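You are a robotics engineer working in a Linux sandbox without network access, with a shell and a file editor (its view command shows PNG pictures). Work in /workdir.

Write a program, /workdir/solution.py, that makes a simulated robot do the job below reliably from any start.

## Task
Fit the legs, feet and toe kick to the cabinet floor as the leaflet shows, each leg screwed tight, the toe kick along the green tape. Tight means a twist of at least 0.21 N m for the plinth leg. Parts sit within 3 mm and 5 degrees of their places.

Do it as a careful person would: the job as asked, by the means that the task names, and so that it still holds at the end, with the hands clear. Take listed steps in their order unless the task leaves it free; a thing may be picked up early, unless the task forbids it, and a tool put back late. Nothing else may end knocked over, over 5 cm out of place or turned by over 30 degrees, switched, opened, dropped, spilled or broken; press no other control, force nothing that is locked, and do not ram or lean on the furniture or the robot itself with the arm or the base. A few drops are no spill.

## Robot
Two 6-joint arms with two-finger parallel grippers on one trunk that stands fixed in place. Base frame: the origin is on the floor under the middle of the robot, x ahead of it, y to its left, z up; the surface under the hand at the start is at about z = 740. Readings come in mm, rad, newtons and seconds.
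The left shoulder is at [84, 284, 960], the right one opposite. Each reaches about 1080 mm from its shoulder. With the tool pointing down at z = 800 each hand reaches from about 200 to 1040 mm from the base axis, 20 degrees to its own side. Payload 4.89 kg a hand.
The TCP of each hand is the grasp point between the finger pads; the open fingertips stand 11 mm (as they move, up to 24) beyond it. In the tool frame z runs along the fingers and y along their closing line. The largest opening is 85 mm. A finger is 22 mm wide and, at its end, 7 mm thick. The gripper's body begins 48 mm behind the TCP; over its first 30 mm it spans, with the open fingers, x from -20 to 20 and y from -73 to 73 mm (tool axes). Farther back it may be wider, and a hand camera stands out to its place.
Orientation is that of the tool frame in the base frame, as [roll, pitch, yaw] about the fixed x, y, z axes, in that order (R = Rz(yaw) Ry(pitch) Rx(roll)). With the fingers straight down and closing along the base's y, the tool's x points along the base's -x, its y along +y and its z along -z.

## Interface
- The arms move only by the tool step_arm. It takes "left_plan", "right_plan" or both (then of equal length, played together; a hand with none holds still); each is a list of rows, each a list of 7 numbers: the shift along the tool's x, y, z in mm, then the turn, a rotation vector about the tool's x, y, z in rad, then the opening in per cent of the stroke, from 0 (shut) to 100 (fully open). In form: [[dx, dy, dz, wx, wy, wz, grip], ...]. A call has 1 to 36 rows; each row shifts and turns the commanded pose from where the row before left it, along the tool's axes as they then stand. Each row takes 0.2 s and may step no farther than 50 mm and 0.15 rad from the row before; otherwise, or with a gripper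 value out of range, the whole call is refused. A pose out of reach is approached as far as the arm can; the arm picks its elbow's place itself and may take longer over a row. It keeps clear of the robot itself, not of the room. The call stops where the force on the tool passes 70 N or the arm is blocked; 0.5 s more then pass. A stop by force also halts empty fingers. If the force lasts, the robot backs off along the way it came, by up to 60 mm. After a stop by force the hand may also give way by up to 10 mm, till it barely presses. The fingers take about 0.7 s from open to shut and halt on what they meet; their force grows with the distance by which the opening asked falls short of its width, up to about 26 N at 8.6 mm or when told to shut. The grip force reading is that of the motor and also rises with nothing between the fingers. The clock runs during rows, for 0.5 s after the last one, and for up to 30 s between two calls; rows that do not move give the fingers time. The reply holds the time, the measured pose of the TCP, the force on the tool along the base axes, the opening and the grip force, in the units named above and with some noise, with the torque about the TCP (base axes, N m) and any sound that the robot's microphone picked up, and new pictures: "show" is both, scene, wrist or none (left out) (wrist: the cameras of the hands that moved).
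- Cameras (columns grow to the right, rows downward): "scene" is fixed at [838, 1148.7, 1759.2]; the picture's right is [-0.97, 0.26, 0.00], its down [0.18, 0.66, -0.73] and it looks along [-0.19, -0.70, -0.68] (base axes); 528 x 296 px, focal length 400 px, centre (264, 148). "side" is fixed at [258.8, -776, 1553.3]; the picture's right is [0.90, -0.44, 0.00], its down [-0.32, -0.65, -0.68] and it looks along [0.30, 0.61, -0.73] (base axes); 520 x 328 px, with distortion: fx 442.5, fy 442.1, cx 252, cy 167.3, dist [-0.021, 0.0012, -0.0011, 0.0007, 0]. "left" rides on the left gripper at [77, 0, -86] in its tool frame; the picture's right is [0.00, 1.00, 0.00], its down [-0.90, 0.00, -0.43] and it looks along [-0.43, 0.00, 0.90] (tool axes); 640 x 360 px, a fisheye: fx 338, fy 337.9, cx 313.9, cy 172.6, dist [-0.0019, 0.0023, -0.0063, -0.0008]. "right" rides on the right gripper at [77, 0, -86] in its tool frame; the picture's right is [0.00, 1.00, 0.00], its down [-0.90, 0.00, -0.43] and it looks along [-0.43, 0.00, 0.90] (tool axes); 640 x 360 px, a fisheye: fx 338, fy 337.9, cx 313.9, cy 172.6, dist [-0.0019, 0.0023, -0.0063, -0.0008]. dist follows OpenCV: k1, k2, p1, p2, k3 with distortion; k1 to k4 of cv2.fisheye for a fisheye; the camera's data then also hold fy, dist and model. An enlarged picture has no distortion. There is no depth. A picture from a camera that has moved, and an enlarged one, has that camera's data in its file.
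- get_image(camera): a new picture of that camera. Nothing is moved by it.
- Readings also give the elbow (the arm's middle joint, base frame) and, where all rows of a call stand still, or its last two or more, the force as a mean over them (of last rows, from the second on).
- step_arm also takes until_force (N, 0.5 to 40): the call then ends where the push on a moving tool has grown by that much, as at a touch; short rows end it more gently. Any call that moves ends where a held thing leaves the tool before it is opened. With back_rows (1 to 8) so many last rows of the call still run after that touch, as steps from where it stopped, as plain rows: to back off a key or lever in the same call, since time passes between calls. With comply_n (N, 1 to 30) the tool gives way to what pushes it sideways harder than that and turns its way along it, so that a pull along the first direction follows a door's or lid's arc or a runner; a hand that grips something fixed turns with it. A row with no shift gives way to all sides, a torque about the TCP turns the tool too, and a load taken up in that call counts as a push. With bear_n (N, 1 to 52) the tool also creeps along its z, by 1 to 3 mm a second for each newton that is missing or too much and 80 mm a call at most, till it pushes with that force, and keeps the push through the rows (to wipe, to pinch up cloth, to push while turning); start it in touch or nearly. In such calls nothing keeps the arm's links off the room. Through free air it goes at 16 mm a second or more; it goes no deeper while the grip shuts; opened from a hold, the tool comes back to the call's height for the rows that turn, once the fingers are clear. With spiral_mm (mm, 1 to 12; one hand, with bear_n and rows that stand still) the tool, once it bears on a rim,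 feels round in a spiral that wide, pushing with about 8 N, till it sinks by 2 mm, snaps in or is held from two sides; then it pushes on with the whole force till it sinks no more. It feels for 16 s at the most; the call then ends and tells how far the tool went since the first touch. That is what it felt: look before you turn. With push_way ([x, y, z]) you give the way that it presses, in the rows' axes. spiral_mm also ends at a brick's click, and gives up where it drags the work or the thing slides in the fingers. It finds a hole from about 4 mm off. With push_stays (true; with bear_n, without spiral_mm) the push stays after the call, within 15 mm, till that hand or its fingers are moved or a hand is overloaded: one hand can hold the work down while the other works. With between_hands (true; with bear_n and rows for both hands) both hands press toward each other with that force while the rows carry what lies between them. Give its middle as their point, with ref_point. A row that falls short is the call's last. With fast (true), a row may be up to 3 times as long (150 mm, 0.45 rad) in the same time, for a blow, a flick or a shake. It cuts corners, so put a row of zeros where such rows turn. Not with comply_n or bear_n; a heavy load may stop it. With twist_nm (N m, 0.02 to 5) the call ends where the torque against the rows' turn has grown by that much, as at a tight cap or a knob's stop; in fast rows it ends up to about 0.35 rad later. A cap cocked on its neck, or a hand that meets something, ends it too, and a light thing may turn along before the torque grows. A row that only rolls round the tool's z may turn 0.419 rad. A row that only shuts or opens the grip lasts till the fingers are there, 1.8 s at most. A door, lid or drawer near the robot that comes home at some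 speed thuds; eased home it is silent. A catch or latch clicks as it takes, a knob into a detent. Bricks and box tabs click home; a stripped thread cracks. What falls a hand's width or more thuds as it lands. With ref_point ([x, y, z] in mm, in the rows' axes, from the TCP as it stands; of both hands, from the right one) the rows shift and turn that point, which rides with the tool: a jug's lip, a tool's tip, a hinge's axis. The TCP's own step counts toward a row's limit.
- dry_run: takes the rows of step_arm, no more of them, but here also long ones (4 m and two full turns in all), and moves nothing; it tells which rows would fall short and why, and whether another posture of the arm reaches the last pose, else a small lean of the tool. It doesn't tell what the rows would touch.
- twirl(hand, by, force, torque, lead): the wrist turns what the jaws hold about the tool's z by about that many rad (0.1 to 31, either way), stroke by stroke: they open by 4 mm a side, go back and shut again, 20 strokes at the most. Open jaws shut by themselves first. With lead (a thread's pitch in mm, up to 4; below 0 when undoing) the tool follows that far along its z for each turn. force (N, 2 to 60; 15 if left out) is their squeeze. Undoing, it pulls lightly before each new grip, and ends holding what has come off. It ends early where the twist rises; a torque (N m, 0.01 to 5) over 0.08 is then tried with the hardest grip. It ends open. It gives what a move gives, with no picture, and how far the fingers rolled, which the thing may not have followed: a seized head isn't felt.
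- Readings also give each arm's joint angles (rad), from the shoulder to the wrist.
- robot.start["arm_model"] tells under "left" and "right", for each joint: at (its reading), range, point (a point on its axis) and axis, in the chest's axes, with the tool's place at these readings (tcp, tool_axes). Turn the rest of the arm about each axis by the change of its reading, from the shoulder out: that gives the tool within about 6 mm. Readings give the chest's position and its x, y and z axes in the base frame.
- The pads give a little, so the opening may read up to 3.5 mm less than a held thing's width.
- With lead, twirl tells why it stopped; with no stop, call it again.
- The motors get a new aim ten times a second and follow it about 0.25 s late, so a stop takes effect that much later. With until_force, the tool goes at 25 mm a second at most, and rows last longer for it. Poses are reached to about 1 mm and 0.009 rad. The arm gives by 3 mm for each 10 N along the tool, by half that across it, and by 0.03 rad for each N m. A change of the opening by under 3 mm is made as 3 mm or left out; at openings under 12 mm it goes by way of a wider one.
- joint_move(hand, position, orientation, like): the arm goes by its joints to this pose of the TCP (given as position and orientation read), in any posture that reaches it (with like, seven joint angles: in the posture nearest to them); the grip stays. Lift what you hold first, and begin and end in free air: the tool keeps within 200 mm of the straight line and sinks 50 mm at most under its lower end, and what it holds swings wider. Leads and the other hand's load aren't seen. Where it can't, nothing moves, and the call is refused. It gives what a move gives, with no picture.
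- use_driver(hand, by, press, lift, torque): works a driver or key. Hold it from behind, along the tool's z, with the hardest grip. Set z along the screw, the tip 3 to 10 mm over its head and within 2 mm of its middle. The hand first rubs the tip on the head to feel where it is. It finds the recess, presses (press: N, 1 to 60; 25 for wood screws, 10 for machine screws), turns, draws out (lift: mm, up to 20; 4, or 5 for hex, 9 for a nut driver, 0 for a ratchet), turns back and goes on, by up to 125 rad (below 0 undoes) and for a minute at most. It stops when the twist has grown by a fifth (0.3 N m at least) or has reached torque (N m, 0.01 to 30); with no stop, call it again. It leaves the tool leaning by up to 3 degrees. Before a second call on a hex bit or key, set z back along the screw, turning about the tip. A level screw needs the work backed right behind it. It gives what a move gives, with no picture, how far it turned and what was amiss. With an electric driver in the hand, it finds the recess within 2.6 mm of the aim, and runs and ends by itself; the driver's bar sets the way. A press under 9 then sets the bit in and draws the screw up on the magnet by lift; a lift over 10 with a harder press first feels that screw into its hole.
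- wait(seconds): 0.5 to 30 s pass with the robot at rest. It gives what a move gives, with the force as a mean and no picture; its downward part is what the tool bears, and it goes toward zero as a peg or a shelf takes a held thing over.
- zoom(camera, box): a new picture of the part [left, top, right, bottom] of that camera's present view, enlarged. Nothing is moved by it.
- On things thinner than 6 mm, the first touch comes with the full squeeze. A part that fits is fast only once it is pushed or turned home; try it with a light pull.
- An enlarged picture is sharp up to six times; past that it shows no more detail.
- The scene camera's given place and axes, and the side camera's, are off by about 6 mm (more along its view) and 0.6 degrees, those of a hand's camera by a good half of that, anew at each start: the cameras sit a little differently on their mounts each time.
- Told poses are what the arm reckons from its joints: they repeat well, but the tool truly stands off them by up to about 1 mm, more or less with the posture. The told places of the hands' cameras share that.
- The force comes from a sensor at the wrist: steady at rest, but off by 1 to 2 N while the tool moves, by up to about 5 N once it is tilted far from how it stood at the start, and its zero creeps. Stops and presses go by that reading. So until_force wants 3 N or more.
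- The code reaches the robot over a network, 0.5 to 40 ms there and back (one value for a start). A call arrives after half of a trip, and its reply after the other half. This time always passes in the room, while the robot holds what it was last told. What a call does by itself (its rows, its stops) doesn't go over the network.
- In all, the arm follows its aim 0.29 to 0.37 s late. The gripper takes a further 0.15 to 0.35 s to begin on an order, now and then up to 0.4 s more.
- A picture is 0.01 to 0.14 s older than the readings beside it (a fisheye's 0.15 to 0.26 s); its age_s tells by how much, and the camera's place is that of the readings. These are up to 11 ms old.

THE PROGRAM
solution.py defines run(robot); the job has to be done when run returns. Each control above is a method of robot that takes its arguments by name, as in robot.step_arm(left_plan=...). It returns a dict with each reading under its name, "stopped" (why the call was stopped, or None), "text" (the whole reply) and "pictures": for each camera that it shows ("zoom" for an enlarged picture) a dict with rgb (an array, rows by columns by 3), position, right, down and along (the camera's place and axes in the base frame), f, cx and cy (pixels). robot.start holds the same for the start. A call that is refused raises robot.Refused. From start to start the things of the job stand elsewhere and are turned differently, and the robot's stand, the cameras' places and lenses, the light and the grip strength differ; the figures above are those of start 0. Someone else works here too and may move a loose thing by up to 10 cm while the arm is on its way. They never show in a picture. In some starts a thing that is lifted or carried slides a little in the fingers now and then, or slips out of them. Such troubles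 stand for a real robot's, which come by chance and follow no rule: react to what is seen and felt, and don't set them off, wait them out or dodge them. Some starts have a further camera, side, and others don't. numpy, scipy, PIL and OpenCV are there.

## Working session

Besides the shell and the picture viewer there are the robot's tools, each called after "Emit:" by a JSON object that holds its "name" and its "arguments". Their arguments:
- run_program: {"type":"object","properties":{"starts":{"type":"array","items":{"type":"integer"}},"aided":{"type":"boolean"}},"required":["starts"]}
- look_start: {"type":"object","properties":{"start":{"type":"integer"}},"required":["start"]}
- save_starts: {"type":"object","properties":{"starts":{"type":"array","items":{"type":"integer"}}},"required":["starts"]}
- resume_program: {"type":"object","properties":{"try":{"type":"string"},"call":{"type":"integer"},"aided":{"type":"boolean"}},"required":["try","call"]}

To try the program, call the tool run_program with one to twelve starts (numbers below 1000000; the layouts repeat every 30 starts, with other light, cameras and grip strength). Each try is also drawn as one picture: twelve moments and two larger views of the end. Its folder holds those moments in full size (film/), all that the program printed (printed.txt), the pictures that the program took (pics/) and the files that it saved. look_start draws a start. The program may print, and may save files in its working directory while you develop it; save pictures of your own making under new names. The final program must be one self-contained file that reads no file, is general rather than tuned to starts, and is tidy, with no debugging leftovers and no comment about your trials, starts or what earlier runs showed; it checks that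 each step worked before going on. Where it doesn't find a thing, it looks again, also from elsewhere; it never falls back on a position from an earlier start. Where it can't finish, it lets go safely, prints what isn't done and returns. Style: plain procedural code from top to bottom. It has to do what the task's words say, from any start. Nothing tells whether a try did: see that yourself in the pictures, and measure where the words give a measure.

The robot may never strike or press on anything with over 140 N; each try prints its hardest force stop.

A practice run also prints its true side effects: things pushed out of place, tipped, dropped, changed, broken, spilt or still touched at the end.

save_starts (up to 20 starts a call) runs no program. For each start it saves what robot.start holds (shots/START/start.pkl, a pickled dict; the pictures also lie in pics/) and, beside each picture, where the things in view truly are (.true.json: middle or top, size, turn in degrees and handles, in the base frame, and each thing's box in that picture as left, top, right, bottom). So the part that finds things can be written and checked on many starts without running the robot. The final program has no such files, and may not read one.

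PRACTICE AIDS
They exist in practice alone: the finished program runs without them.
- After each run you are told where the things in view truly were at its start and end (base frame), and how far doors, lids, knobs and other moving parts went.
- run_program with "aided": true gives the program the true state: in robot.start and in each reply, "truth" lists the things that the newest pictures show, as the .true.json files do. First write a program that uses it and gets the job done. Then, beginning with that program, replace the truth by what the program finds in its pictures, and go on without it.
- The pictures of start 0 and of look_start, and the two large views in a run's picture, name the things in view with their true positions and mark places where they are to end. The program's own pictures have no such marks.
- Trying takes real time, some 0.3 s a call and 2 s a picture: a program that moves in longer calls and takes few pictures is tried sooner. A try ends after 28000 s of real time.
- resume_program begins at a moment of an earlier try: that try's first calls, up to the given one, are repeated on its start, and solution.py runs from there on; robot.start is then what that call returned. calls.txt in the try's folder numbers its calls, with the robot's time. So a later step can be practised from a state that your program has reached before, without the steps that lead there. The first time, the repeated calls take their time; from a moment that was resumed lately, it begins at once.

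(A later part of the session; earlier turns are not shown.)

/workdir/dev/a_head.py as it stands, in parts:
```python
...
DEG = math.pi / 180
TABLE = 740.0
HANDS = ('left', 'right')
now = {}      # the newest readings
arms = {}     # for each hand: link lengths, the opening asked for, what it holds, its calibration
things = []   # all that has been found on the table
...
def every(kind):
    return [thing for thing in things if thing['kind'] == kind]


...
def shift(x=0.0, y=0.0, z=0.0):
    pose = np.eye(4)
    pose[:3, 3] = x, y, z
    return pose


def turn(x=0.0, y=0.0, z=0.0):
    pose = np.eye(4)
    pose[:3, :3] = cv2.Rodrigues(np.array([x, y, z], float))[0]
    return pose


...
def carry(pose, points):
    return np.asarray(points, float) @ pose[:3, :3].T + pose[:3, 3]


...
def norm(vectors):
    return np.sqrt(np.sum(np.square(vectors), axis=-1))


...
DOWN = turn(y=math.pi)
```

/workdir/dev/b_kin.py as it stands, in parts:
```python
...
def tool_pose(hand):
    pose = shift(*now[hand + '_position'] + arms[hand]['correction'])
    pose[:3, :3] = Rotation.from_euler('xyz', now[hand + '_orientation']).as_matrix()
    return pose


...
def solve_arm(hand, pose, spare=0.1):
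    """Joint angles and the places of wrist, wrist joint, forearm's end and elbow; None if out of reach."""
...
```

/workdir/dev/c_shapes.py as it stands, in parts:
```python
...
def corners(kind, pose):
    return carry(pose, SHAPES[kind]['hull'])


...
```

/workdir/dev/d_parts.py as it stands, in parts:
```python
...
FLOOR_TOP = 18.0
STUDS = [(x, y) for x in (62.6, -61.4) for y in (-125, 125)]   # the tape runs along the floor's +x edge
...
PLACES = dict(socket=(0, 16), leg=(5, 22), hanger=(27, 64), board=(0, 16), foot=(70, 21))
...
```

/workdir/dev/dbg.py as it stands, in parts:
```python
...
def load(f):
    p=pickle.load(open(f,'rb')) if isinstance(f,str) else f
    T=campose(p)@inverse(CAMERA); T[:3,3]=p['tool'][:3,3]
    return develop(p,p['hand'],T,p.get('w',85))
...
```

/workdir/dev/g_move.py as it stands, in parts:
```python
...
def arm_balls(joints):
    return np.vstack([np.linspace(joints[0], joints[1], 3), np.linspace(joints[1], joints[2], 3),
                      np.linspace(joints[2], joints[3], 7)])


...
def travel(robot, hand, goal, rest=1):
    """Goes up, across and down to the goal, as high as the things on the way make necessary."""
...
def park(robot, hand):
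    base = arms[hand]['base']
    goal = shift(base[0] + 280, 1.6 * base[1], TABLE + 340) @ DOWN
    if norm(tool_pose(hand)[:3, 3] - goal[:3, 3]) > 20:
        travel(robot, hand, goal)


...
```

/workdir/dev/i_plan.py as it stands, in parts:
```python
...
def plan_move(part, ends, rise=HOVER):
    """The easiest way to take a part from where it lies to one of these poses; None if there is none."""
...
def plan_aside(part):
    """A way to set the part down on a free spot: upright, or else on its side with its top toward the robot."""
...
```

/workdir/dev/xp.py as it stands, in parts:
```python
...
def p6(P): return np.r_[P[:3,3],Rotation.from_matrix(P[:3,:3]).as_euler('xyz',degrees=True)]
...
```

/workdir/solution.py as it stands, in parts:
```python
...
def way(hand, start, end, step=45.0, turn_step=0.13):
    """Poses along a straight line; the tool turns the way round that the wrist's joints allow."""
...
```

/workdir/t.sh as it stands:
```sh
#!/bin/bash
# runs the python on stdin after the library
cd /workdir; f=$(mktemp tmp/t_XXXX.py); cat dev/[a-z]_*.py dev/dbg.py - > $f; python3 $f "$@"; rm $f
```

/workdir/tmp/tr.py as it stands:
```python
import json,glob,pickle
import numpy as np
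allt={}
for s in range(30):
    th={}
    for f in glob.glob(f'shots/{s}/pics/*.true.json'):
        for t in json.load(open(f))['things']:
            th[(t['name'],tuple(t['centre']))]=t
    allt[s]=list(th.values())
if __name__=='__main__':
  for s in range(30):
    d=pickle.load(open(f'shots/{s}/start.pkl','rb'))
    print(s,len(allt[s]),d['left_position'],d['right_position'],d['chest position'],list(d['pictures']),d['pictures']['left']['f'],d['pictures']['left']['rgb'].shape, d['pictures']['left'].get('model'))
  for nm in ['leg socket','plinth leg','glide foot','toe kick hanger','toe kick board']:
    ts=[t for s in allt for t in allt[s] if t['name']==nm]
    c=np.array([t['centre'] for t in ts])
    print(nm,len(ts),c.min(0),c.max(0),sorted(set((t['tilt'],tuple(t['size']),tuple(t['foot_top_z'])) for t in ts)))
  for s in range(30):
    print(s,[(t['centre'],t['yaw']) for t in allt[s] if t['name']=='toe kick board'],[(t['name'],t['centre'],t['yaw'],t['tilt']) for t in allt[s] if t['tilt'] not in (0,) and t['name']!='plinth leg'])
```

```bash
cd /workdir && cat dev/g_move.py dev/h_stock.py dev/i_plan.py
```

```text
# ---------------------------------------------------------------- moving clear of things

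def lattice(x, y, z, pitch, radius):
    axes = [np.linspace(low, high, math.ceil(abs(high - low) / pitch) + 1) for low, high in (x, y, z)]
    return [(a, b, c, radius) for a, b, c in itertools.product(*axes) if a in x or b in y or c in z]


@functools.lru_cache(None)
def hand_balls(opening):
    """Fingers, knuckles, body and camera as balls (x, y, z, radius) in the tool frame."""
    inner, tip, wide = opening / 2, finger_tip(opening), 62 + 0.15 * opening
    finger = np.array(lattice((-11, 11), (inner, inner + 7.5), (tip - 4, tip), 4, 0)
                      + lattice((-11, 11), (inner, inner + 7.5), (tip - 38, tip - 9), 7.5, 0)
                      + lattice((-8, 8), (inner + 13.5, inner + 13.5), (tip - 39, tip - 7), 6, 0.5)
                      + lattice((-16, 16), (inner + 4, inner + 31), (tip - 60, tip - 44), 11, 2))
    body = (lattice((-19, 19), (-wide, wide), (-100, -51), 17, 3) + lattice((62, 98), (-15, 15), (-121, -87), 18, 5)
            + lattice((-55, -30), (-15, 15), (-125, -88), 19, 5) + [(0, 0, z, 47) for z in range(-130, -230, -30)])
    return np.vstack([finger, finger * (1, -1, 1, 1), body])


def arm_balls(joints):
    return np.vstack([np.linspace(joints[0], joints[1], 3), np.linspace(joints[1], joints[2], 3),
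                      np.linspace(joints[2], joints[3], 7)])


def clearance(hand, pose, opening, others, load=None, spare=0.1):
    """The least room that hand, arm and load have at this pose; far below 0 if it is out of reach."""
    solved = solve_arm(hand, pose, spare)
    if solved is None:
        return -100.0
    balls, links = hand_balls(round(opening)), arm_balls(solved[1])
    points, radii = np.vstack([carry(pose, balls[:, :3]), links]), np.append(balls[:, 3], np.full(len(links), 66))
    if load:
        held = carry(pose @ inverse(load['grip']), SHAPES[load['kind']]['edges'][::3, :3])
        points, radii = np.vstack([points, held]), np.append(radii, np.zeros(len(held)))
    idle = HANDS[hand == 'left']
    joints = solve_arm(idle, tool_pose(idle), 0)[1]
    beside = np.vstack([arm_balls(joints), np.linspace(joints[0], carry(tool_pose(idle), (0, 0, -40)), 4)])
    apart = (norm(np.vstack([points[::12], links])[:, None] - beside).min(1) - np.append(radii[::12], [66] * len(links)))
    return gap(points, radii, others, min(30, (points[:, 2] - radii).min() - TABLE, apart.min() - 105))


def go(robot, hand, pose, step=45.0, rest=0, exact=False):
    """Moves straight to the pose through free air and rests there for some rows."""
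    for attempt in range(3):
        reply = follow(robot, hand, way(hand, tool_pose(hand), pose, step) + [pose] * max(rest, exact))
        if reply['stopped']:
            raise Trouble(reply['stopped'])
        short = norm(tool_pose(hand)[:3, 3] - pose[:3, 3]) + 40 * norm(turn_between(tool_pose(hand), pose))
        if short < (0.9 if exact else 7):
            return
    if short > 4:
        raise Trouble(f'the {hand} arm falls short of its aim')


def within_reach(hand, pose):
    """The pose, drawn toward the arm's base as far as need be; None if that doesn't help."""
    inward = arms[hand]['base'][:2] - pose[:2, 3]
    nearer = (shift(*inward * far / norm(inward)) @ pose for far in range(0, 200, 20))
    return next((one for one in nearer if solve_arm(hand, one, 0.05)), None)


def travel(robot, hand, goal, rest=1):
    """Goes up, across and down to the goal, as high as the things on the way make necessary."""
    load, base = arms[hand]['load'], arms[hand]['base']
    start, others, opening = tool_pose(hand), all_but(load), now[hand + '_gripper_width']
    tight = [(end, clearance(hand, end, opening, others, load, 0) - 3) for end in (start, goal)]

    def free(pose):
        need = min(15, *(room + 0.1 * norm(pose[:2, 3] - end[:2, 3]) for end, room in tight))
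        return clearance(hand, pose, opening, others, load, 0.02) > need

    for detour, rise in itertools.product((False, True), (0, 30, 60, 100, 150, 220, -80)):
        height = max(start[2, 3], goal[2, 3]) + rise
        stops = [within_reach(hand, shift(z=max(height - end[2, 3], 0)) @ end) for end in (start, goal)] + [goal]
        if detour:
            stops.insert(1, shift(base[0] + 450, 0.6 * base[1], height) @ DOWN)
        if any(stop is None for stop in stops):
            continue
        path = [start]
        for stop in stops:
            if not np.allclose(path[-1], stop):
                path += way(hand, path[-1], stop, 32 if load else 45)
        if all(free(pose) for pose in path[1:]):
            reply = follow(robot, hand, path[1:] + [goal] * rest)
            if reply['stopped']:
                raise Trouble(reply['stopped'])
            if norm(tool_pose(hand)[:3, 3] - goal[:3, 3]) > 8:
                go(robot, hand, goal, rest=rest)
            return
    raise Trouble(f'the {hand} arm finds no free way')


def park(robot, hand):
    base = arms[hand]['base']
    goal = shift(base[0] + 280, 1.6 * base[1], TABLE + 340) @ DOWN
    if norm(tool_pose(hand)[:3, 3] - goal[:3, 3]) > 20:
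        travel(robot, hand, goal)


def take_over(robot, hand):
    """Makes room for this hand."""
    park(robot, HANDS[hand == 'left'])


def set_fingers(robot, hand, opening):
    arms[hand]['opening'] = opening
    note(robot.step_arm(**{hand + '_plan': [[0, 0, 0, 0, 0, 0, opening / 0.85]]}))
    return now[hand + '_gripper_width']


# ---------------------------------------------------------------- looking

def snap(robot, hand, points, margin=0.0):
    """An enlarged picture of these points from where the hand stands."""
    lens = robot.start['pictures'][hand]
    seen = carry(inverse(tool_pose(hand) @ CAMERA), points)
    aside = norm(seen[:, :2]).clip(1e-6)
    pixels = seen[:, :2] * (lens['f'] * np.arctan2(aside, seen[:, 2]) / aside)[:, None] + (lens['cx'], lens['cy'])
    size = np.array(lens['rgb'].shape[1::-1])
    low, high = pixels.min(0).clip(0, size), pixels.max(0).clip(0, size)
    half = np.clip((high - low).max() / 2 + margin * lens['f'] / norm(seen).mean(), 55, 0.46 * size[1])
    centre = ((low + high) / 2).clip(half, size - half)
    picture = robot.zoom(camera=hand, box=[*map(float, centre - half), *map(float, centre + half)])['pictures']['zoom']
    tool = tool_pose(hand)
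    axes = np.array([picture['right'], picture['down'], picture['along']]).T
    tool[:3, :3] = Rotation.from_matrix(axes @ CAMERA[:3, :3].T).as_matrix()
    return develop(picture, hand, tool, now[hand + '_gripper_width'])


def viewpoint(hand, points, away, lean=0, heading=None, ignore=None):
    """A free pose from which the camera sees the points, near the lean (degrees from above) and heading asked for."""
    target, roll = (points.min(0) + points.max(0)) / 2, solve_arm(hand, tool_pose(hand), 0)[0][5]
    options = []
    for yaw, tilt, more in itertools.product(np.arange(0, 360, 20) * DEG, (0, -12, 12, 25, 38), (0, 70)):
        pose = turn(z=yaw + (heading or 0)) @ turn(y=(25.47 - lean - tilt) * DEG) @ DOWN
        pose[:3, 3] = target - carry(pose @ CAMERA, (0, 0, away + more))
        solved = solve_arm(hand, pose)
        if solved:
            turning = abs(solved[0][5] - roll) if heading is None else 5 * abs(wrap(yaw))
            options.append((turning + 0.15 * abs(tilt) + 0.03 * more + 0.05 * max(solved[1][0, 0] - 800, 0), pose))
    best, least = None, np.inf
    for cost, pose in sorted(options, key=lambda option: option[0]):
        if cost < least and clearance(hand, pose, 85, things) > 25:
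            rays = carry(pose @ CAMERA, (0, 0, 0)) - points[::max(1, len(points) // 12)]
            tall = [thing for thing in all_but(ignore) if thing['kind'] in ('board', 'leaflet', 'leg')]
            cost += sum(gap(carry(pose @ CAMERA, (0, 0, 0)) - np.linspace(0.2, 0.95, 30)[:, None] * ray, 0, tall, 5) < 3
                        for ray in rays)
            if cost < least:
                best, least = pose, cost
    if best is None:
        raise Trouble(f'the {hand} camera finds no place to look from')
    return best


def look(robot, hand, points, away, margin, **wishes):
    take_over(robot, hand)
    travel(robot, hand, viewpoint(hand, np.array(points), away, **wishes), rest=4)
    if arms[hand]['opening'] < 85:
        set_fingers(robot, hand, 85)
    return snap(robot, hand, points, margin)


def survey(robot, hand, lean=0):
    """Overlapping pictures of this hand's half of the table."""
    side = np.sign(arms[hand]['base'][1])
    spots = [(x, y) for x, order in ((420, 1), (660, -1), (900, 1)) for y in (110, 340, 570)[::order]]
    return [look(robot, hand, [(x, side * y, TABLE)], 440, 300, lean=lean) for x, y in spots]


def floor_guesses(views):
    """Where the floor may lie, from the green tape."""
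    origin, size = np.array([200, -800]), (500, 800)
    total = 0
    for view in views:
        red, green, blue = np.log(view['image'] + 0.2).transpose(2, 0, 1)
        total = total + rectify(view, np.dstack([2 * green - red - blue, 0 * red + 1]) * view['free'][..., None],
                                origin, 2, size, FLOOR_TOP)
    green = cv2.GaussianBlur(total[..., 0] / np.maximum(total[..., 1], 1), (0, 0), 1)
    tape = (green > (np.median(green) + np.percentile(green, 99.8)) / 2).astype(np.uint8)
    contour = max(cv2.findContours(tape, cv2.RETR_EXTERNAL, cv2.CHAIN_APPROX_NONE)[0], key=cv2.contourArea)
    centre, (wide, long), angle = cv2.minAreaRect(contour)
    return [shift(*origin + 2 * np.array(centre), TABLE) @ turn(z=(angle + 90 * (wide > long) + flip) * DEG)
            @ shift(-113, aside) for flip in (0, 180) for aside in range(-24, 25, 8)]


def settle_floor(views, poses):
    return best_fit(views, 'floor', poses, (9, 9, 0.01, 0.01, 0.01, 3), (8, 5, 3))[0]


def calibrate_on_floor(robot, hand, floor, views):
    """Looks at the floor from several sides, and corrects this arm's camera and readings to agree with it."""
    for extra in (0, 25):
        for heading, lean, away in ((140, 5, 400), (70, 42, 380), (0, 45, 380), (-70, 42, 380), (-140, 5, 400)):
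            views.append(look(robot, hand, corners('floor', floor['pose']), away, 15, lean=lean, heading=(heading + extra) * DEG))
        first = settle_floor(views[-5:], [floor['pose'] @ shift(x, y) for x in (-6, 0, 6) for y in (-8, 0, 8)])
        pose, share = calibrate(hand, views, first)
        if share > 0.5:
            if 'share' not in floor:
                floor.update(pose=shift(z=TABLE - pose[2, 3]) @ pose, share=share)
            arms[hand]['correction'] = floor['pose'][:3, 3] - pose[:3, 3]
            for view in views:
                view['tool'] = shift(*arms[hand]['correction']) @ view['tool']
            return
        arms[hand]['mount'] = np.eye(4)
    raise Trouble(f'the {hand} camera could not be calibrated on the cabinet floor')


# ---------------------------------------------------------------- taking stock

def nearest_hand(point):
    return min(HANDS, key=lambda hand: norm(arms[hand]['base'][:2] - point[:2]))


def bearing(vector):
    return math.atan2(vector[1], vector[0])


def inspect(robot, part, hand=None):
    """Looks closely at a thing from two sides and corrects its pose; False if it isn't there."""
    kind, pose = part['kind'], part['pose']
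    hand = hand or nearest_hand(middle(kind, pose))
    outward = bearing(middle(kind, pose) - arms[hand]['base'])
    headings = [outward - 50 * DEG, outward + 50 * DEG]
    if kind == 'board' or abs(pose[2, 2]) < 0.3:
        axis = pose[:3, 0 if kind == 'board' else 2]
        headings = [bearing(axis), bearing(-axis)]
    away = max(250, 2.1 * SHAPES[kind]['half'].max())
    views = [look(robot, hand, corners(kind, pose), away, 15, lean=32, heading=heading, ignore=part) for heading in headings]
    others, slack = all_but(part), (4, 4, 2, 3, 3, 6)
    starts = [shift(x, y) @ pose for x, y in ((0, 0), (6, 0), (-6, 0), (0, 6), (0, -6))]
    pose, share = best_fit(views, kind, starts, slack, (6, 4, 2, 1.2), others=others)
    starts = [pose, pose @ FLIPS[kind]] if kind in FLIPS else [pose]
    pose, share = best_fit(views, kind, starts, slack, (1.5, 1, 0.7), others=others)
    if share < 0.5 or not has_colour(views, kind, pose):
        return False
    part['pose'] = pose
    return True


def missing(kind):
    return KIT[kind][0] - len(every(kind))


def find(robot, area, kinds, heights=(0,)):
    """Adds the things of these kinds that the map shows; doubtful ones get a closer look."""
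    found = [(worth, kind, pose) for kind in kinds if missing(kind)
             for worth, pose in candidates(area, kind, things, missing(kind) + 4, heights)]
    for worth, kind, pose in sorted(found, key=lambda candidate: -candidate[0]):
        if missing(kind) and worth > 0.6 and not overlaps(kind, pose, things):
            thing = dict(kind=kind, pose=pose)
            if worth > PLAIN or kind not in PLACES or inspect(robot, thing) and not overlaps(kind, thing['pose'], things):
                things.append(thing)


def find_fixtures(robot, views):
    floor = every('floor')[0]['pose']
    find(robot, chart(views, floor[:2, 3] + (130, -600), floor[:2, 3] + (600, 600), 4), ['leaflet'])
    if every('leaflet') and not every('wall'):
        back = carry(inverse(floor), corners('leaflet', every('leaflet')[0]['pose']))[:, 0].max()
        wall, share = best_fit([view for view in views if eye(view)[0, 3] > 750], 'wall',
                               [floor @ shift(back + x) for x in range(0, 100, 12)], (9, 0.01, 0.01, 0.01, 0.01, 0.5),
                               (7, 4, 2), others=things)
        things.append(dict(kind='wall', pose=wall @ shift(-8) if share > 0.5 else floor @ shift(back)))
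    find(robot, chart(views, *WORKTOP, 4), ['leg_rack', 'foot_rack'])


def find_parts(robot, views, heights=(0,)):
    find(robot, chart(views, *WORKTOP, 4), ['board'], (*heights, 4))
    area = chart(views, *WORKTOP)
    find(robot, area, ['hanger', 'leg'], heights)
    find(robot, area, ['socket', 'foot'], (*heights, 6))
    for board in every('board'):
        if missing('stand') and board['pose'][2, 3] > TABLE + 2:
            under = shift(*board['pose'][:2, 3], TABLE) @ turn(z=bearing(board['pose'][:, 1]))
            pose, _ = best_fit(best_views(views, 'stand', under, 6), 'stand', [under @ shift(x) for x in range(-40, 41, 10)],
                               (2, 2, 0.01, 0.01, 0.01, 1), (5, 3, 2, 1.2), others=things)
            things.append(dict(kind='stand', pose=pose))
    find(robot, area, ['stand'])


def take_stock(robot):
    seen = {hand: survey(robot, hand) for hand in HANDS}
    views = seen['left'] + seen['right']
    floor = dict(kind='floor', pose=settle_floor(views, floor_guesses(views)))
    things.append(floor)
    for hand in HANDS[::-1]:
        calibrate_on_floor(robot, hand, floor, seen[hand])
    views = seen['left'] + seen['right']
    for lean in (0, 15):
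        if lean and any(missing(kind) for kind in KIT):
            views += survey(robot, 'left', lean) + survey(robot, 'right', lean)
        find_fixtures(robot, views)
        find_parts(robot, views)


def find_again(robot, kind, spot):
    """Seeks a part that has been moved or has fallen: first around this spot, then all over the table."""
    spot = np.array([*spot[:2], TABLE])
    hand = nearest_hand(spot)
    outward = bearing(spot - arms[hand]['base'])
    if kind != 'board':
        views = [look(robot, hand, [spot], 340, 300, lean=15, heading=outward + aside * DEG) for aside in (-110, 0, 110)]
        find(robot, chart(views, spot[:2] - 190, spot[:2] + 190), [kind], (0, 6, 16, 24))
    for lean in (8, 20):
        if any(missing(one) for one in PLACES):
            views = survey(robot, 'left', lean) + survey(robot, 'right', lean)
            things[:] = [thing for thing in things if thing['kind'] not in PLACES or 'place' in thing or still_there(views, thing)]
            find_parts(robot, views, (0, 16, 24))


def still_there(views, part):
    kind, pose = part['kind'], part['pose']
    views = best_views(views, kind, pose)
    return has_colour(views, kind, pose) and fit(views, kind, pose, (1, 1, 1, 1, 1, 1), (2, 1.2), others=all_but(part))[1] > 0.55


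# ---------------------------------------------------------------- choosing a grip

HOVER = 45.0


@functools.lru_cache(None)
def grips(kind):
    """The ways to hold a part, as tool poses in its own frame, and the length of wall on which the pads then bear."""
    width, wall, heights, depths = HOLDS[kind]
    tip, axis = finger_tip(width), [(0, 0, z) for z in np.arange(*wall, 0.5)]
    yaws = np.array([turn(z=yaw * DEG) for yaw in ((90, 270) if kind == 'board' else range(0, 360, 5 if kind == 'leg' else 10))])
    tools, bearings = [], []
    for height, depth, tilt in itertools.product(heights, depths, range(-180, 180, 15)):
        tool = shift(z=height) @ turn(y=tilt * DEG) @ DOWN @ shift(z=depth - tip)
        x, _, z = carry(inverse(tool), axis).T
        length = 0.5 * np.sum((abs(x) < 10) & (z < tip - 1) & (z > tip - 36))
        if length >= 4:
            tools.append(yaws @ tool)
            bearings += [length] * len(yaws)
    return np.vstack(tools), np.array(bearings)


def above(tool, height):
    """The tool's pose, raised in the plane of its pads."""
    up = (0, 0, 1) - tool[2, 1] * tool[:3, 1]
    return shift(*up * height / norm(up)) @ tool


def awkwardness(tools):
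    """A cost that grows as the tool leans and as its closing line leaves the level."""
    lean, slant = np.arccos((-tools[..., 2, 2]).clip(-1, 1)) / DEG, np.arcsin(abs(tools[..., 2, 1]).clip(0, 1)) / DEG
    return np.where((lean < 78) & (slant < 27), (lean / 45) ** 2 + (slant / 14) ** 2, np.inf)


def finger_room(hand, kind, tool, rise, others):
    """A cost for the lack of room at this pose and on the way down to it, and the best opening."""
    width, best = HOLDS[kind][0], (np.inf, 0)
    if not solve_arm(hand, above(tool, rise)) or (shut := clearance(hand, tool, width, others)) < 0.7:
        return best
    for cost, extra in ((0, 18), (0.4, 10), (1.3, 5)):
        if cost + 4 / shut < best[0]:
            rooms = [clearance(hand, above(tool, height), width + extra, others) for height in (0, rise / 3, rise)]
            if min(rooms) > 0.7:
                best = min(best, (cost + 4 / min(shut, *rooms) + 4 / min(rooms[1:]), width + extra))
    return best


def twins(kind, grip):
    """Turns of a part about its own axis that make no difference."""
    if kind in ('leg', 'foot'):
        return np.array([turn(z=yaw * DEG - bearing(grip[:, 1])) for yaw in range(0, 360, 30)])
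    return np.array([UPRIGHT, turn(z=math.pi)] if kind == 'socket' else [UPRIGHT])


def plan_move(part, ends, rise=HOVER):
    """The easiest way to take a part from where it lies to one of these poses; None if there is none."""
    kind, others, known = part['kind'], all_but(part), {}
    tools, bearings = grips(kind)
    costs = awkwardness(part['pose'] @ tools) + 10 / bearings.clip(0, 20)
    least = np.min([(np.arccos((-tools[:, 2, 2]).clip(-1, 1)) - math.acos(min(end[2, 2], 1))) ** 2 for end in ends], 0) / (45 * DEG) ** 2
    fingers, best = hand_balls(round(HOLDS[kind][0] + 3)), dict(cost=30)
    for number in np.argsort(costs + least):
        grip = tools[number]
        if costs[number] + least[number] + 2 >= best['cost']:
            break
        if gap(carry(part['pose'] @ grip, fingers[:, :3]), fingers[:, 3], [part]) < 1.2:
            continue
        for hand in HANDS:
            cramped, opening = finger_room(hand, kind, part['pose'] @ grip, HOVER, others)
            so_far = costs[number] + cramped + 0.5 * (hand != nearest_hand(part['pose'][:3, 3]))
            if so_far + least[number] + 0.5 >= best['cost']:
                continue
            goals = (np.array(ends)[:, None] @ twins(kind, grip)).reshape(-1, 4, 4)
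            for goal, cost in zip(goals, so_far + awkwardness(goals @ grip)):
                if cost + 0.5 < best['cost']:
                    key = hand, (goal @ grip + 1e-4).round(2).tobytes()
                    if key not in known:
                        known[key] = finger_room(hand, kind, goal @ grip, rise, others)
                    if cost + known[key][0] < best['cost']:
                        best = dict(cost=cost + known[key][0], hand=hand, grip=grip, opening=opening, end=goal,
                                    release=known[key][1], rise=rise)
    return best if 'hand' in best else None


def free_spots(part, count=3):
    """Roomy spots within easy reach, on the stretch of table that the things found have shown to be there."""
    floor, size = every('floor')[0]['pose'], SHAPES[part['kind']]['half'].max()
    spots = [np.array([x, y, TABLE + 10]) for x in range(360, 860, 25) for y in range(-600, 601, 25)
             if cv2.pointPolygonTest(now['table'], (x, y), True) > 20]
    worth = [min(gap(spot[None], size, all_but(part), 200), 60) - 0.04 * norm(spot - floor[:3, 3]) - 0.03 * spot[0]
             for spot in spots]
    return [spots[k][:2] for k in np.argsort(worth)[::-1][:count]]


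def plan_aside(part):
    """A way to set the part down on a free spot: upright, or else on its side with its top toward the robot."""
    kind = part['kind']
    for attitude, period in RESTS[kind][:2]:
        poses = [turn(z=yaw * DEG) @ resting(kind, attitude) for yaw in range(0, 360 if period > 1 else 1, 30)]
        plan = plan_move(part, [shift(*spot, TABLE) @ pose for spot in free_spots(part) for pose in poses
                                if pose[2, 2] > 0.99 or pose[0, 2] < -0.6])
        if plan:
            return plan
    return None
```

```bash
cd /workdir && cat dev/dbg.py dev/collect.py tmp/d1.py; cat dev/mont.py
```

```text
import pickle,glob,sys,time
np.set_printoptions(precision=2,suppress=True,linewidth=170)
def p6(P): return np.r_[P[:3,3],Rotation.from_matrix(P[:3,:3]).as_euler('xyz',degrees=True)]
def overlay(view,items,crop=True,size=500):
    im=(view['image']**2*190).clip(0,255).astype(np.uint8)
    allp=[outline(view,k,P)[1] for k,P in items]; px=np.vstack(allp)
    lo,hi=(px.min(0)-15,px.max(0)+15) if crop and len(px) else (np.zeros(2),np.array([640.,640]))
    c=(lo+hi)/2; s=size/max(hi-lo)
    M=np.array([[s,0,size/2-s*c[0]],[0,s,size/2-s*c[1]]])
    im=cv2.warpAffine(im,M,(size,size),flags=cv2.INTER_CUBIC)
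    for q in px@M[:,:2].T+M[:,2]: cv2.circle(im,tuple((q*8).round().astype(int)),6,(255,0,0),-1,cv2.LINE_AA,3)
    return im
def sheet(ims,cols,name='tmp/m.png'):
    while len(ims)%cols: ims=ims+[ims[0]*0]
    cv2.imwrite(name,np.vstack([np.hstack(ims[i:i+cols]) for i in range(0,len(ims),cols)])[:,:,::-1])
def campose(p):
    C=np.eye(4); C[:3]=np.array([p['right'],p['down'],p['along'],p['position']]).T; return C
note(pickle.load(open('/workdir/shots/0/start.pkl','rb')))
for h in HANDS: learn_arm(h)
def load(f):
    p=pickle.load(open(f,'rb')) if isinstance(f,str) else f
    T=campose(p)@inverse(CAMERA); T[:3,3]=p['tool'][:3,3]
    return develop(p,p['hand'],T,p.get('w',85))
SURVEYS=sorted(glob.glob('/workdir/runs/01[123]_start*/survey.pkl'),key=lambda f:int(f.split('start')[1].split('/')[0])%30)
CAL=pickle.load(open('/workdir/tmp/cal.pkl','rb'))
sys.path.insert(0,'/workdir/tmp')
from tr import allt
NAMES={'leg socket':'socket','plinth leg':'leg','glide foot':'foot','toe kick hanger':'hanger','toe kick board':'board','cabinet leg leaflet':'leaflet'}
def scene(k):
    RAW,A,T=pickle.load(open(SURVEYS[k],'rb'))
    for h in HANDS: arms[h].update(A[h]); arms[h].update(CAL[k][h])
    V=[develop(p,p['hand'],shift(*arms[p['hand']]['correction'])@p['tool'],p['w']) for i,p in enumerate(RAW) if i not in (21,27)]
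    things[:]=[dict(kind='floor',pose=CAL[k]['floor'])]
    F=CAL[k]['floor']
    T=[(NAMES[t['name']],np.array(t['centre'],float),t) for t in allt[k]]
    T+=[('leg_rack',carry(F,(145,324,6)),{}),('foot_rack',carry(F,(113.5,-307,12)),{}),('stand',carry(F,(50.5,-439,10)),{})]
    return V,T
def miss_of(T,kind,pose): return min([norm(middle(kind,pose)[:2]-c[:2]) for k,c,_ in T if k==kind],default=-1)

import pickle
np.set_printoptions(precision=2,suppress=True,linewidth=170)
def p6(P): return np.r_[P[:3,3],Rotation.from_matrix(P[:3,:3]).as_euler('xyz',degrees=True)]
RAW=[]
_dev=develop
def develop(picture,hand,tool,opening):
    RAW.append(dict(picture,hand=hand,tool=tool,w=opening)); return _dev(picture,hand,tool,opening)
def run(robot):
    note(robot.start)
    for h in HANDS: learn_arm(h)
    V=survey(robot,'left')+survey(robot,'right')
    floor=dict(kind='floor',pose=settle_floor(V,floor_guesses(V))); things.append(floor)
    things.append(dict(kind='leaflet',pose=floor['pose']@shift(260)))
    for h in HANDS[::-1]: calibrate_on_floor(robot,h,floor)
    print(p6(arms['left']['floor']),p6(inverse(arms['left']['floor'])@arms['right']['floor']))
    pickle.dump((RAW,arms,now['truth']),open('survey.pkl','wb'))
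def inspect(robot,part,hand=None):
    ok=miss_of(T,part['kind'],part['pose'])<8; print('[insp',part['kind'],ok,end='] '); return ok
for k in map(int,sys.argv[1:]):
    V,T=scene(k); t0=time.time(); F=things[0]['pose']; print(k,end=' ')
    find_fixtures(None,V); find_parts(None,V)
    print({k:missing(k) for k in KIT if missing(k)},[(t['kind'],round(m,1)) for t in things if (m:=miss_of(T,t['kind'],t['pose']))>3.2],p6(inverse(F)@things[1]['pose'])[[0,1,5]].round(),round(time.time()-t0),flush=True)
    pickle.dump(things,open(f'tmp/things{k}.pkl','wb'))
import sys
from PIL import Image, ImageDraw
def mont(out,files,cols,rot=0,scale=1.0,label=True):
    ims=[Image.open(f).convert('RGB').rotate(rot) for f in files]
    ims=[i.resize((int(i.width*scale),int(i.height*scale)),Image.LANCZOS) for i in ims]
    w=max(i.width for i in ims);h=max(i.height for i in ims)
    W=Image.new('RGB',(w*cols,h*((len(ims)+cols-1)//cols)))
    for k,i in enumerate(ims):
        if label: ImageDraw.Draw(i).text((3,3),files[k].split('/')[-1][:-4],fill=(255,0,0))
        W.paste(i,((k%cols)*w,(k//cols)*h))
    W.save(out)
if __name__=='__main__':
    mont(sys.argv[1],sys.argv[5:],int(sys.argv[2]),int(sys.argv[3]),float(sys.argv[4]))
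```

View /workdir/start0/pics/000_side.png

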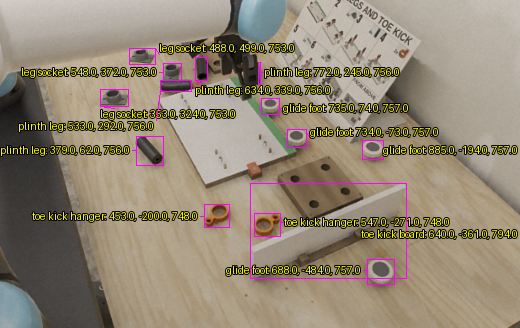

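```bash
cd /workdir && cat dev/x0.py dev/xp.py; cat tmp/tr.py; export OMP_NUM_THREADS=1; ./t.sh <<'E'
for k in range(30):
    th=pickle.load(open(f'tmp/things{k}.pkl','rb'))
    s=''
    for kind in PLACES:
        s+=' '+kind[0]+':'+','.join(str(round(math.degrees(math.acos(np.clip(t['pose'][2,2],-1,1))))) for t in th if t['kind']==kind)
    b=[t for t in th if t['kind']=='board']
    print(k,s, p6(b[0]['pose'])[[0,1,2,5]].round() if b else None, th[0]['pose'][:2,3].round())
E
```

```text
import numpy as np, cv2, pickle, os
from scipy.spatial.transform import Rotation as Rot
from PIL import Image
S={}
def upd(r):
    for k,v in r.items():
        if k not in('pictures',): S[k]=v
    return r
def pose(h):
    return np.array(S[h+'_position'],float), Rot.from_euler('xyz',S[h+'_orientation']).as_matrix()
DOWN=np.diag([-1.,1,-1])
def Rz(a): return Rot.from_euler('z',a,degrees=True).as_matrix()
def Ry(a): return Rot.from_euler('y',a,degrees=True).as_matrix()
def Rx(a): return Rot.from_euler('x',a,degrees=True).as_matrix()
G={'left':100,'right':100}
def rows_to(p0,R0,p1,R1,g,step=45,astep=0.14):
    rv=Rot.from_matrix(R0.T@R1).as_rotvec()
    n=max(1,int(np.ceil(np.linalg.norm(p1-p0)/step)),int(np.ceil(np.linalg.norm(rv)/astep)))
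    out=[]
    for i in range(n):
        Ri=R0@Rot.from_rotvec(rv*i/n).as_matrix()
        out.append([*map(float,Ri.T@(p1-p0)/n),*map(float,rv/n),g])
    return out
def go(robot,h,p,R=None,g=None,step=45,astep=0.14,**kw):
    p0,R0=pose(h)
    if R is None: R=R0
    if g is not None: G[h]=g
    rows=rows_to(p0,R0,np.array(p,float),R,G[h],step,astep)
    for i in range(0,len(rows),36):
        r=upd(robot.step_arm(**{h+'_plan':rows[i:i+36]},**kw))
        if r['stopped']: print('STOP',r['stopped']); break
    return r
def save(pic,name):
    Image.fromarray(pic['rgb']).save(name+'.png')
    pickle.dump(pic,open(name+'.pkl','wb'))
def proj(pic,P):
    d=np.asarray(P,float)-pic['position']
    x,y,z=d@pic['right'],d@pic['down'],d@pic['along']
    if pic.get('model')=='fisheye':
        r=np.hypot(x,y); th=np.arctan2(r,z); k=pic['dist']
        td=th*(1+k[0]*th**2+k[1]*th**4+k[2]*th**6+k[3]*th**8); s=td/np.maximum(r,1e-9)
        return np.stack([pic['cx']+pic['f']*x*s,pic['cy']+pic['fy']*y*s],-1)
    return np.stack([pic['cx']+pic['f']*x/z,pic['cy']+pic.get('fy',pic['f'])*y/z],-1)
def aim(target,R,dist):
    cam=np.array(target,float)-R@np.array([-0.43,0,0.903])*dist
    return cam-R@np.array([77,0,-86.])
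def zoomat(robot,h,P,half,name,pic=None):
    p,R=pose(h)
    cam=dict(position=p+R@np.array([77,0,-86.]),right=R@np.array([0,1.,0]),down=R@np.array([-0.903,0,-0.4297]),along=R@np.array([-0.4297,0,0.903]),f=338.,fy=337.9,cx=313.9,cy=172.6,dist=[-0.0019,0.0023,-0.0063,-0.0008],model='fisheye')
    u=proj(cam,P); s=half/np.linalg.norm(np.array(P)-cam['position'])*338
    z=robot.zoom(camera=h,box=[float(u[0]-s),float(u[1]-s),float(u[0]+s),float(u[1]+s)])
    print(name,z['text'],z['pictures']['zoom']['rgb'].shape)
    save(z['pictures']['zoom'],name)
    return z['pictures']['zoom']
import pickle
np.set_printoptions(precision=2,suppress=True,linewidth=170)
def p6(P): return np.r_[P[:3,3],Rotation.from_matrix(P[:3,:3]).as_euler('xyz',degrees=True)]
def st(tag,h,r):
    extra=[l for l in r['text'].split('\n') if not l.startswith(('left_','right_','chest','t:','left joints','right joints'))]
    print(tag,now['t'],p6(tool_pose(h)@inverse(DOWN)),now[h+'_force'],now[h+'_moment'],now[h+'_gripper_width'],now[h+'_grip_force'],extra)
def mv(robot,h,P,tag=None,step=45,hold=2,**kw):
    r=follow(robot,h,way(h,tool_pose(h),P,step)+[P]*hold,**kw)
    if tag or r['stopped']: st(tag,h,r)
    return r
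def gr(robot,h,w,tag=None):
    arms[h]['opening']=w
    r=note(robot.step_arm(**{h+'_plan':[[0,0,0,0,0,0,w/0.85]]}))
    if tag: st(tag,h,r)
def still(robot,h,n,tag=None,**kw):
    r=note(robot.step_arm(**{h+'_plan':[[0,0,0,0,0,0,arms[h]['opening']/0.85]]*n},**kw))
    if tag: st(tag,h,r)
def zm(robot,h,P,half,name):
    c=carry(inverse(tool_pose(h)@CAMERA),P); th=math.atan2(norm(c[:2]),c[2]); u=np.array([313.9,172.6])+338*th*c[:2]/max(norm(c[:2]),1e-6); s=338*math.atan(half/norm(c))
    z=robot.zoom(camera=h,box=[float(max(0,u[0]-s)),float(max(0,u[1]-s)),float(min(640,u[0]+s)),float(min(360,u[1]+s))])
    p=z['pictures']['zoom'];p['tool']=tool_pose(h);p['hand']=h;p['w']=now[h+'_gripper_width'];p['truth']=z.get('truth')
    pickle.dump(p,open(name+'.pkl','wb')); cv2.imwrite(name+'.png',p['rgb'][:,:,::-1])
    return z
def tr(z,name,P):
    t=min((t for t in z['truth'] if t['name']==name),key=lambda t:norm(np.array(t['centre'])-P)); print('   truth',t)
def aimp(P,yaw,lean,dist):
    R=turn(z=yaw*DEG)@turn(y=(25.47-lean)*DEG)@DOWN; C=R@CAMERA
    R[:3,3]=np.array(P)-C[:3,2]*dist-C[:3,3]; return R
import json,glob,pickle
import numpy as np
allt={}
for s in range(30):
    th={}
    for f in glob.glob(f'shots/{s}/pics/*.true.json'):
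        for t in json.load(open(f))['things']:
            th[(t['name'],tuple(t['centre']))]=t
    allt[s]=list(th.values())
if __name__=='__main__':
  for s in range(30):
    d=pickle.load(open(f'shots/{s}/start.pkl','rb'))
    print(s,len(allt[s]),d['left_position'],d['right_position'],d['chest position'],list(d['pictures']),d['pictures']['left']['f'],d['pictures']['left']['rgb'].shape, d['pictures']['left'].get('model'))
  for nm in ['leg socket','plinth leg','glide foot','toe kick hanger','toe kick board']:
    ts=[t for s in allt for t in allt[s] if t['name']==nm]
    c=np.array([t['centre'] for t in ts])
    print(nm,len(ts),c.min(0),c.max(0),sorted(set((t['tilt'],tuple(t['size']),tuple(t['foot_top_z'])) for t in ts)))
  for s in range(30):
    print(s,[(t['centre'],t['yaw']) for t in allt[s] if t['name']=='toe kick board'],[(t['name'],t['centre'],t['yaw'],t['tilt']) for t in allt[s] if t['tilt'] not in (0,) and t['name']!='plinth leg'])
0  s:0,0,0,0 l:90,90,90,90 h:0,0 b:0 f:1,1,1,1 [ 639. -370.  745.  -90.] [588.  70.]
1  s:0,0,0,0 l:90,90,90,90 h:0,0 b:0 f:6,1,0,1 [ 691. -521.  744.  -90.] [640. -80.]
2  s:0,0,0,0 l:90,90,90,90 h:0,0 b:0 f:0,1,52,52 [ 790. -470.  744.  -90.] [739. -30.]
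3  s:0,0,0,0 l:90,90,90,90 h:0,0 b:0 f:1,1,0,1 [ 740. -421.  744.  -90.] [690.  20.]
4  s:0,0,0,0 l:0,90,90,90 h:0,0 b:0 f:0,0,0,1 [ 718. -481.  740.  -74.] [589.  20.]
5  s:0,0,0,0 l:90,90,90,90 h:0,0 b:0 f:1,1,2,2 [ 659. -559.  740.   71.] [689. -80.]
6  s:0,0,0,0 l:90,90,90,90 h:0,0 b:0 f:0,1,0,0 [ 640. -469.  744.  -90.] [589. -29.]
7  s:0,0,0,0 l:90,90,90,90 h:0,0 b:0 f:1,1,51,0 [ 640. -520.  744.  -90.] [590. -80.]
8  s:0,0,0,0 l:90,90,90,90 h:0,0 b:0 f:1,1,0,1 [ 640. -419.  744.  -90.] [590.  21.]
9  s:0,0,0,0 l:90,0,90,90 h:0,0 b: f:1,1,52,52 None [ 589. -130.]
10  s:0,0,0,0 l:90,90,90,90 h:0,0 b:0 f:1,1,52,1 [ 640. -570.  744.  -90.] [ 589. -130.]
11  s:0,0,0,0 l:90,90,90,90 h:0,0 b:0 f:1,1,2,2 [ 570. -438.  740.  -90.] [589. -30.]
12  s:0,0,0,0 l:90,90,90,90 h:0,0 b:0 f:0,1,1,0 [ 790. -520.  744.  -90.] [739. -80.]
13  s:0,0,0,0 l:90,90,90,90 h:0,0 b:0 f:0,1,2,1 [ 740. -470.  744.  -90.] [689. -30.]
14  s:0,0,0,0 l:90,90,90,90 h:0,0 b:0 f:1,1,52,52 [ 688. -578.  741.   75.] [589. -30.]
15  s:0,0,0,0 l:90,90,90,90 h:0,0 b:0 f:0,0,0,1 [ 640. -571.  744.  -90.] [ 590. -131.]
16  s:0,0,0,0 l:90,90,90,90 h:0,0 b: f:0,0,1,1 None [590. -30.]
17  s:0,0,0,0 l:90,90,90,90 h:0,0 b:0 f:1,1,0,2 [ 740. -521.  744.  -90.] [690. -81.]
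18  s:0,0,0,0 l:90,90,90,90 h:0,0 b:0 f:1,1,1,1 [ 640. -520.  744.  -90.] [589. -80.]
19  s:0,0,0,0 l:90,90,90,90 h:0,0 b:0 f:0,1,1,1 [ 640. -521.  744.  -90.] [589. -81.]
20  s:0,0,0,0 l:90,90,90,90 h:0,0 b:0 f:1,1,1,1 [ 683. -431.  741. -116.] [689.  70.]
21  s:0,0,0,0 l:90,90,90,90 h:0,0 b:0 f:0,1,1,13 [ 670. -525.  740.  -81.] [690. -30.]
22  s:0,0,0,0 l:90,90,90,90 h:0,0 b:0 f:0,52,1,1 [ 693. -440.  740.  102.] [589.  70.]
23  s:0,0,0,0 l:90,90,90,90 h:0,0 b:0 f:1,52,1,1 [ 690. -520.  744.  -90.] [639. -80.]
24  s:0,0,0,0 l:90,90,90,90 h:0,0 b:0 f:1,1,1,52 [ 653. -434.  739.  -88.] [690. -31.]
25  s:0,0,0,0 l:0,90,90,90 h:0,0 b:0 f:0,1,1,1 [ 740. -420.  743.  -90.] [689.  20.]
26  s:0,0,0,0 l:90,90,90,90 h:0,0 b:0 f:0,1,52,1 [ 640. -420.  744.  -90.] [590.  20.]
27  s:0,0,0,0 l:90,90,90,90 h:0,0 b: f:1,0,1,1 None [690. -80.]
28  s:0,0,0,0 l:90,90,90,90 h:0,0 b:0 f:1,0,1 [ 639. -370.  745.  -90.] [588.  69.]
29  s:0,0,0,0 l:90,90,90,90 h:0,0 b:0 f:1,1,0,52 [ 740. -520.  744.  -90.] [689. -80.]
```

```bash
cd /workdir && export OMP_NUM_THREADS=1 && python3 - <<'E'
import re
p='dev/g_move.py'; s=open(p).read()
s=s.replace('''    idle = HANDS[hand == 'left']
    joints = solve_arm(idle, tool_pose(idle), 0)[1]
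    beside = np.vstack([arm_balls(joints), np.linspace(joints[0], carry(tool_pose(idle), (0, 0, -40)), 4)])
''','''    idle = other_hand(hand)
    waiting = tool_pose(idle) if arms[idle]['load'] else parking(idle)
    joints = solve_arm(idle, waiting, 0)[1]
    beside = np.vstack([arm_balls(joints), np.linspace(joints[0], carry(waiting, (0, 0, -40)), 4)])
''')
s=s.replace('''def clearance(hand''','''def other_hand(hand):
    return HANDS[hand == 'left']


def parking(hand):
    base = arms[hand]['base']
    return shift(base[0] + 280, 1.6 * base[1], TABLE + 340) @ DOWN


def clearance(hand''',1)
s=s.replace('''    base = arms[hand]['base']
    goal = shift(base[0] + 280, 1.6 * base[1], TABLE + 340) @ DOWN
    if norm(tool_pose(hand)[:3, 3] - goal[:3, 3]) > 20:
        travel(robot, hand, goal)


def take_over(robot, hand):
    """Makes room for this hand."""
    park(robot, HANDS[hand == 'left'])
''','''    """Takes an empty hand out of the other's way."""
    if not arms[hand]['load'] and norm(tool_pose(hand)[:3, 3] - parking(hand)[:3, 3]) > 20:
        travel(robot, hand, parking(hand))
''')
s=s.replace("take_over(robot, hand)","park(robot, other_hand(hand))")
open(p,'w').write(s)
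E
cat > tmp/p1.py <<'E'
def seats(kind):
    floor, height = every('floor')[0]['pose'], FLOOR_TOP + PLACES[kind][0]
    spots = dict(hanger=STUDS[:2], board=[(116.1, 0)]).get(kind, STUDS)
    return [floor @ shift(x, y, height) @ turn(z=90*DEG*(kind == 'socket')) for x, y in spots]
def lean(T): return round(math.degrees(math.acos(np.clip(-T[2,2],-1,1))))
for k in map(int,sys.argv[1:]):
    things[:]=pickle.load(open(f'tmp/things{k}.pkl','rb')); t0=time.time()
    now['table']=cv2.convexHull(np.vstack([corners(t['kind'],t['pose'])[:,:2] for t in things if t['kind']!='wall']).astype(np.float32))
    print(k,end=' ')
    for kind in PLACES:
        free=seats(kind)
        for part in every(kind):
            t1=time.time()
            for rep in range(3):
                plan=plan_move(part,free,PLACES[kind][1]+12)
                if plan: break
                plan=plan_aside(part)
                print('ASIDE',kind,p6(part['pose']).round(),plan and round(plan['cost'],1),end=' ')
                if not plan: break
                part['pose']=plan['end']
            if not plan: continue
            print(f"{kind[0]}{plan['hand'][0].upper()}{plan['cost']:.1f}/{lean(part['pose']@plan['grip'])},{lean(plan['end']@plan['grip'])}/{time.time()-t1:.0f}s",end=' ')
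            part['pose']=plan['end']; free=[s for s in free if norm(s[:3,3]-plan['end'][:3,3])>5]
    print(round(time.time()-t0),flush=True)
E
./t.sh 0 1 2 3 < tmp/p1.py
```

```text
0 sL2.1/0,0/0s sL2.1/0,0/0s sL2.1/0,0/0s sL2.1/0,0/0s lL4.5/45,45/0s lL4.5/45,45/0s lL5.6/31,60/3s lL4.5/45,45/0s hR3.1/0,0/2s hR3.1/0,0/1s bR1.0/0,0/0s fR2.0/1,0/0s fR2.3/1,0/0s fR2.6/15,15/2s fL2.7/15,15/1s 10
1 sL2.1/0,0/0s sL2.0/0,0/0s sL2.0/0,0/0s sL2.2/0,0/0s lL3.7/45,45/0s lL4.5/45,45/0s lL7.5/21,75/2s lL4.2/45,45/0s hR3.1/0,0/1s hR3.1/0,0/1s bR1.0/0,0/0s fR2.7/9,15/0s fR2.0/1,0/0s fR2.0/0,0/0s fR2.0/1,0/0s 5
2 sL2.0/0,0/0s sL2.1/0,0/0s sL2.0/0,0/0s sR4.2/30,30/3s lL4.5/45,45/0s lL5.1/45,45/2s lL4.5/45,45/1s lL8.1/21,75/1s hR3.1/0,0/1s hR3.7/15,15/1s bR1.0/0,0/0s fR2.2/15,15/0s fR2.4/1,0/0s fR2.7/22,30/0s fR4.8/12,60/0s 10
3 sL2.0/0,0/0s sL2.2/0,0/0s sL2.0/0,0/0s sL2.3/0,0/0s lL4.5/45,45/0s lL3.8/45,45/0s lL4.1/45,45/0s ASIDE leg [1036.  264.  756. -171.   90. -106.] 4.6 lR4.2/45,45/3s hR3.1/0,0/2s hR3.1/0,0/1s bR1.0/0,0/0s fR2.3/1,0/0s fR2.1/1,0/0s fR2.5/0,0/0s fR4.3/1,0/2s 8
```

```bash
cd /workdir && export OMP_NUM_THREADS=1 && sed 's/^    print(k,end=.*/    print(k,end=" ")\n    for t in every("leg"): t["pose"]=t["pose"]@FLIPS["leg"]/' tmp/p1.py > tmp/p2.py && (./t.sh $(seq 0 29) < tmp/p1.py > tmp/o1 2>&1 & ./t.sh $(seq 0 29) < tmp/p2.py > tmp/o2 2>&1; wait); python3 - <<'E'
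import re
for f in ('tmp/o1','tmp/o2'):
    for l in open('/workdir/'+f):
        k=l.split()[0]
        hard=[m.group(0) for m in re.finditer(r'[slhbf][LR]([\d.]+)/\d+,\d+/\d+s',l) if float(m.group(1))>6.5]
        print(k,hard,re.findall(r'ASIDE \w+ \[.*?\] \S+',l),l.split()[-1])
E
```

```text
Still running in the background as job /tmp/bash_jobs.1000/609b97770c6a (pid 3783).
```

```bash
cd /workdir && cat > tmp/sum1.py <<'E'
import re
for f in ('tmp/o1','tmp/o2'):
    for l in open('/workdir/'+f):
        k=l.split()[0]
        hard=[m.group(0) for m in re.finditer(r'[slhbf][LR]([\d.]+)/\d+,\d+/\d+s',l) if float(m.group(1))>6.5]
        print(k,hard,[re.sub(' +',' ',x) for x in re.findall(r'ASIDE \w+ \[.*?\] \S+',l)],l.split()[-1])
E
python3 tmp/sum1.py
```

```text
0 [] [] 10
1 ['lL7.5/21,75/2s'] [] 5
2 ['lL8.1/21,75/1s'] [] 10
3 [] ['ASIDE leg [1036. 264. 756. -171. 90. -106.] 4.6'] 8
4 [] [] 10
5 [] ['ASIDE leg [ 905. 171. 756. -162. 90. -147.] 2.6', 'ASIDE foot [825. -78. 740. 0. 2. 0.] None'] 24
6 [] [] 6
7 [] [] 4
8 [] [] 4
9 ['lL7.0/18,75/3s'] [] 8
10 [] [] 4
11 [] [] 6
12 [] [] 4
13 ['lL8.5/25,75/2s'] [] 8
14 [] [] 7
15 [] [] 4
16 ['lL6.8/33,60/3s'] [] 6
17 ['lL11.2/29,75/4s'] ['ASIDE leg [857. 55. 756. 38. 90. 50.] 1.9'] 23
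18 [] [] 5
19 [] [] 8
20 [] [] 5
21 ['lL7.4/18,75/2s'] [] 6
22 ['fR10.5/26,60/1s'] [] 9
23 [] [] 8
24 [] [] 9
25 [] [] 4
26 ['lL8.7/46,45/3s'] [] 13
27 [] [] 3
28 [] [] 5
29 ['lL8.8/25,75/2s', 'lL6.6/46,45/4s'] [] 11
0 [] [] 10
1 ['lR9.8/25,75/4s'] [] 7
2 [] [] 9
3 ['lL10.7/29,75/1s'] [] 17
4 [] ['ASIDE leg [443. 229. 826. 180. 0. 0.] 4.5'] 163
5 [] ['ASIDE foot [825. -78. 740. 0. 2. 0.] None'] 13
6 ['lL7.0/33,60/7s', 'lR8.8/18,75/7s'] [] 19
7 [] ['ASIDE leg [888. 240. 756. 165. 90. 96.] 1.5'] 15
8 [] ['ASIDE leg [913. 310. 756. 142. 90. 86.] 1.5'] 15
9 ['lL6.7/16,75/3s'] ['ASIDE leg [ 654. 72. 826. -180. -0. -0.] 4.5'] 164
10 ['lL6.8/18,75/3s'] [] 10
11 [] [] 9
12 [] [] 5
13 [] ['ASIDE leg [833. 154. 756. 179. 90. 89.] 6.0', 'ASIDE leg [ 847. 190. 756. -180. 90. 173.] 2.8'] 26
14 [] [] 8
15 [] [] 10
16 [] [] 5
17 [] ['ASIDE leg [944. 325. 756. -3. 90. -37.] 1.8'] 16
18 [] [] 6
19 [] ['ASIDE leg [ 880. 148. 756. -173. 90. 143.] 1.8'] 16
20 [] [] 5
21 [] [] 7
22 ['fR10.5/26,60/1s'] [] 7
23 [] [] 5
24 [] ['ASIDE leg [871. 407. 756. -28. 90. -47.] 1.8'] 22
```

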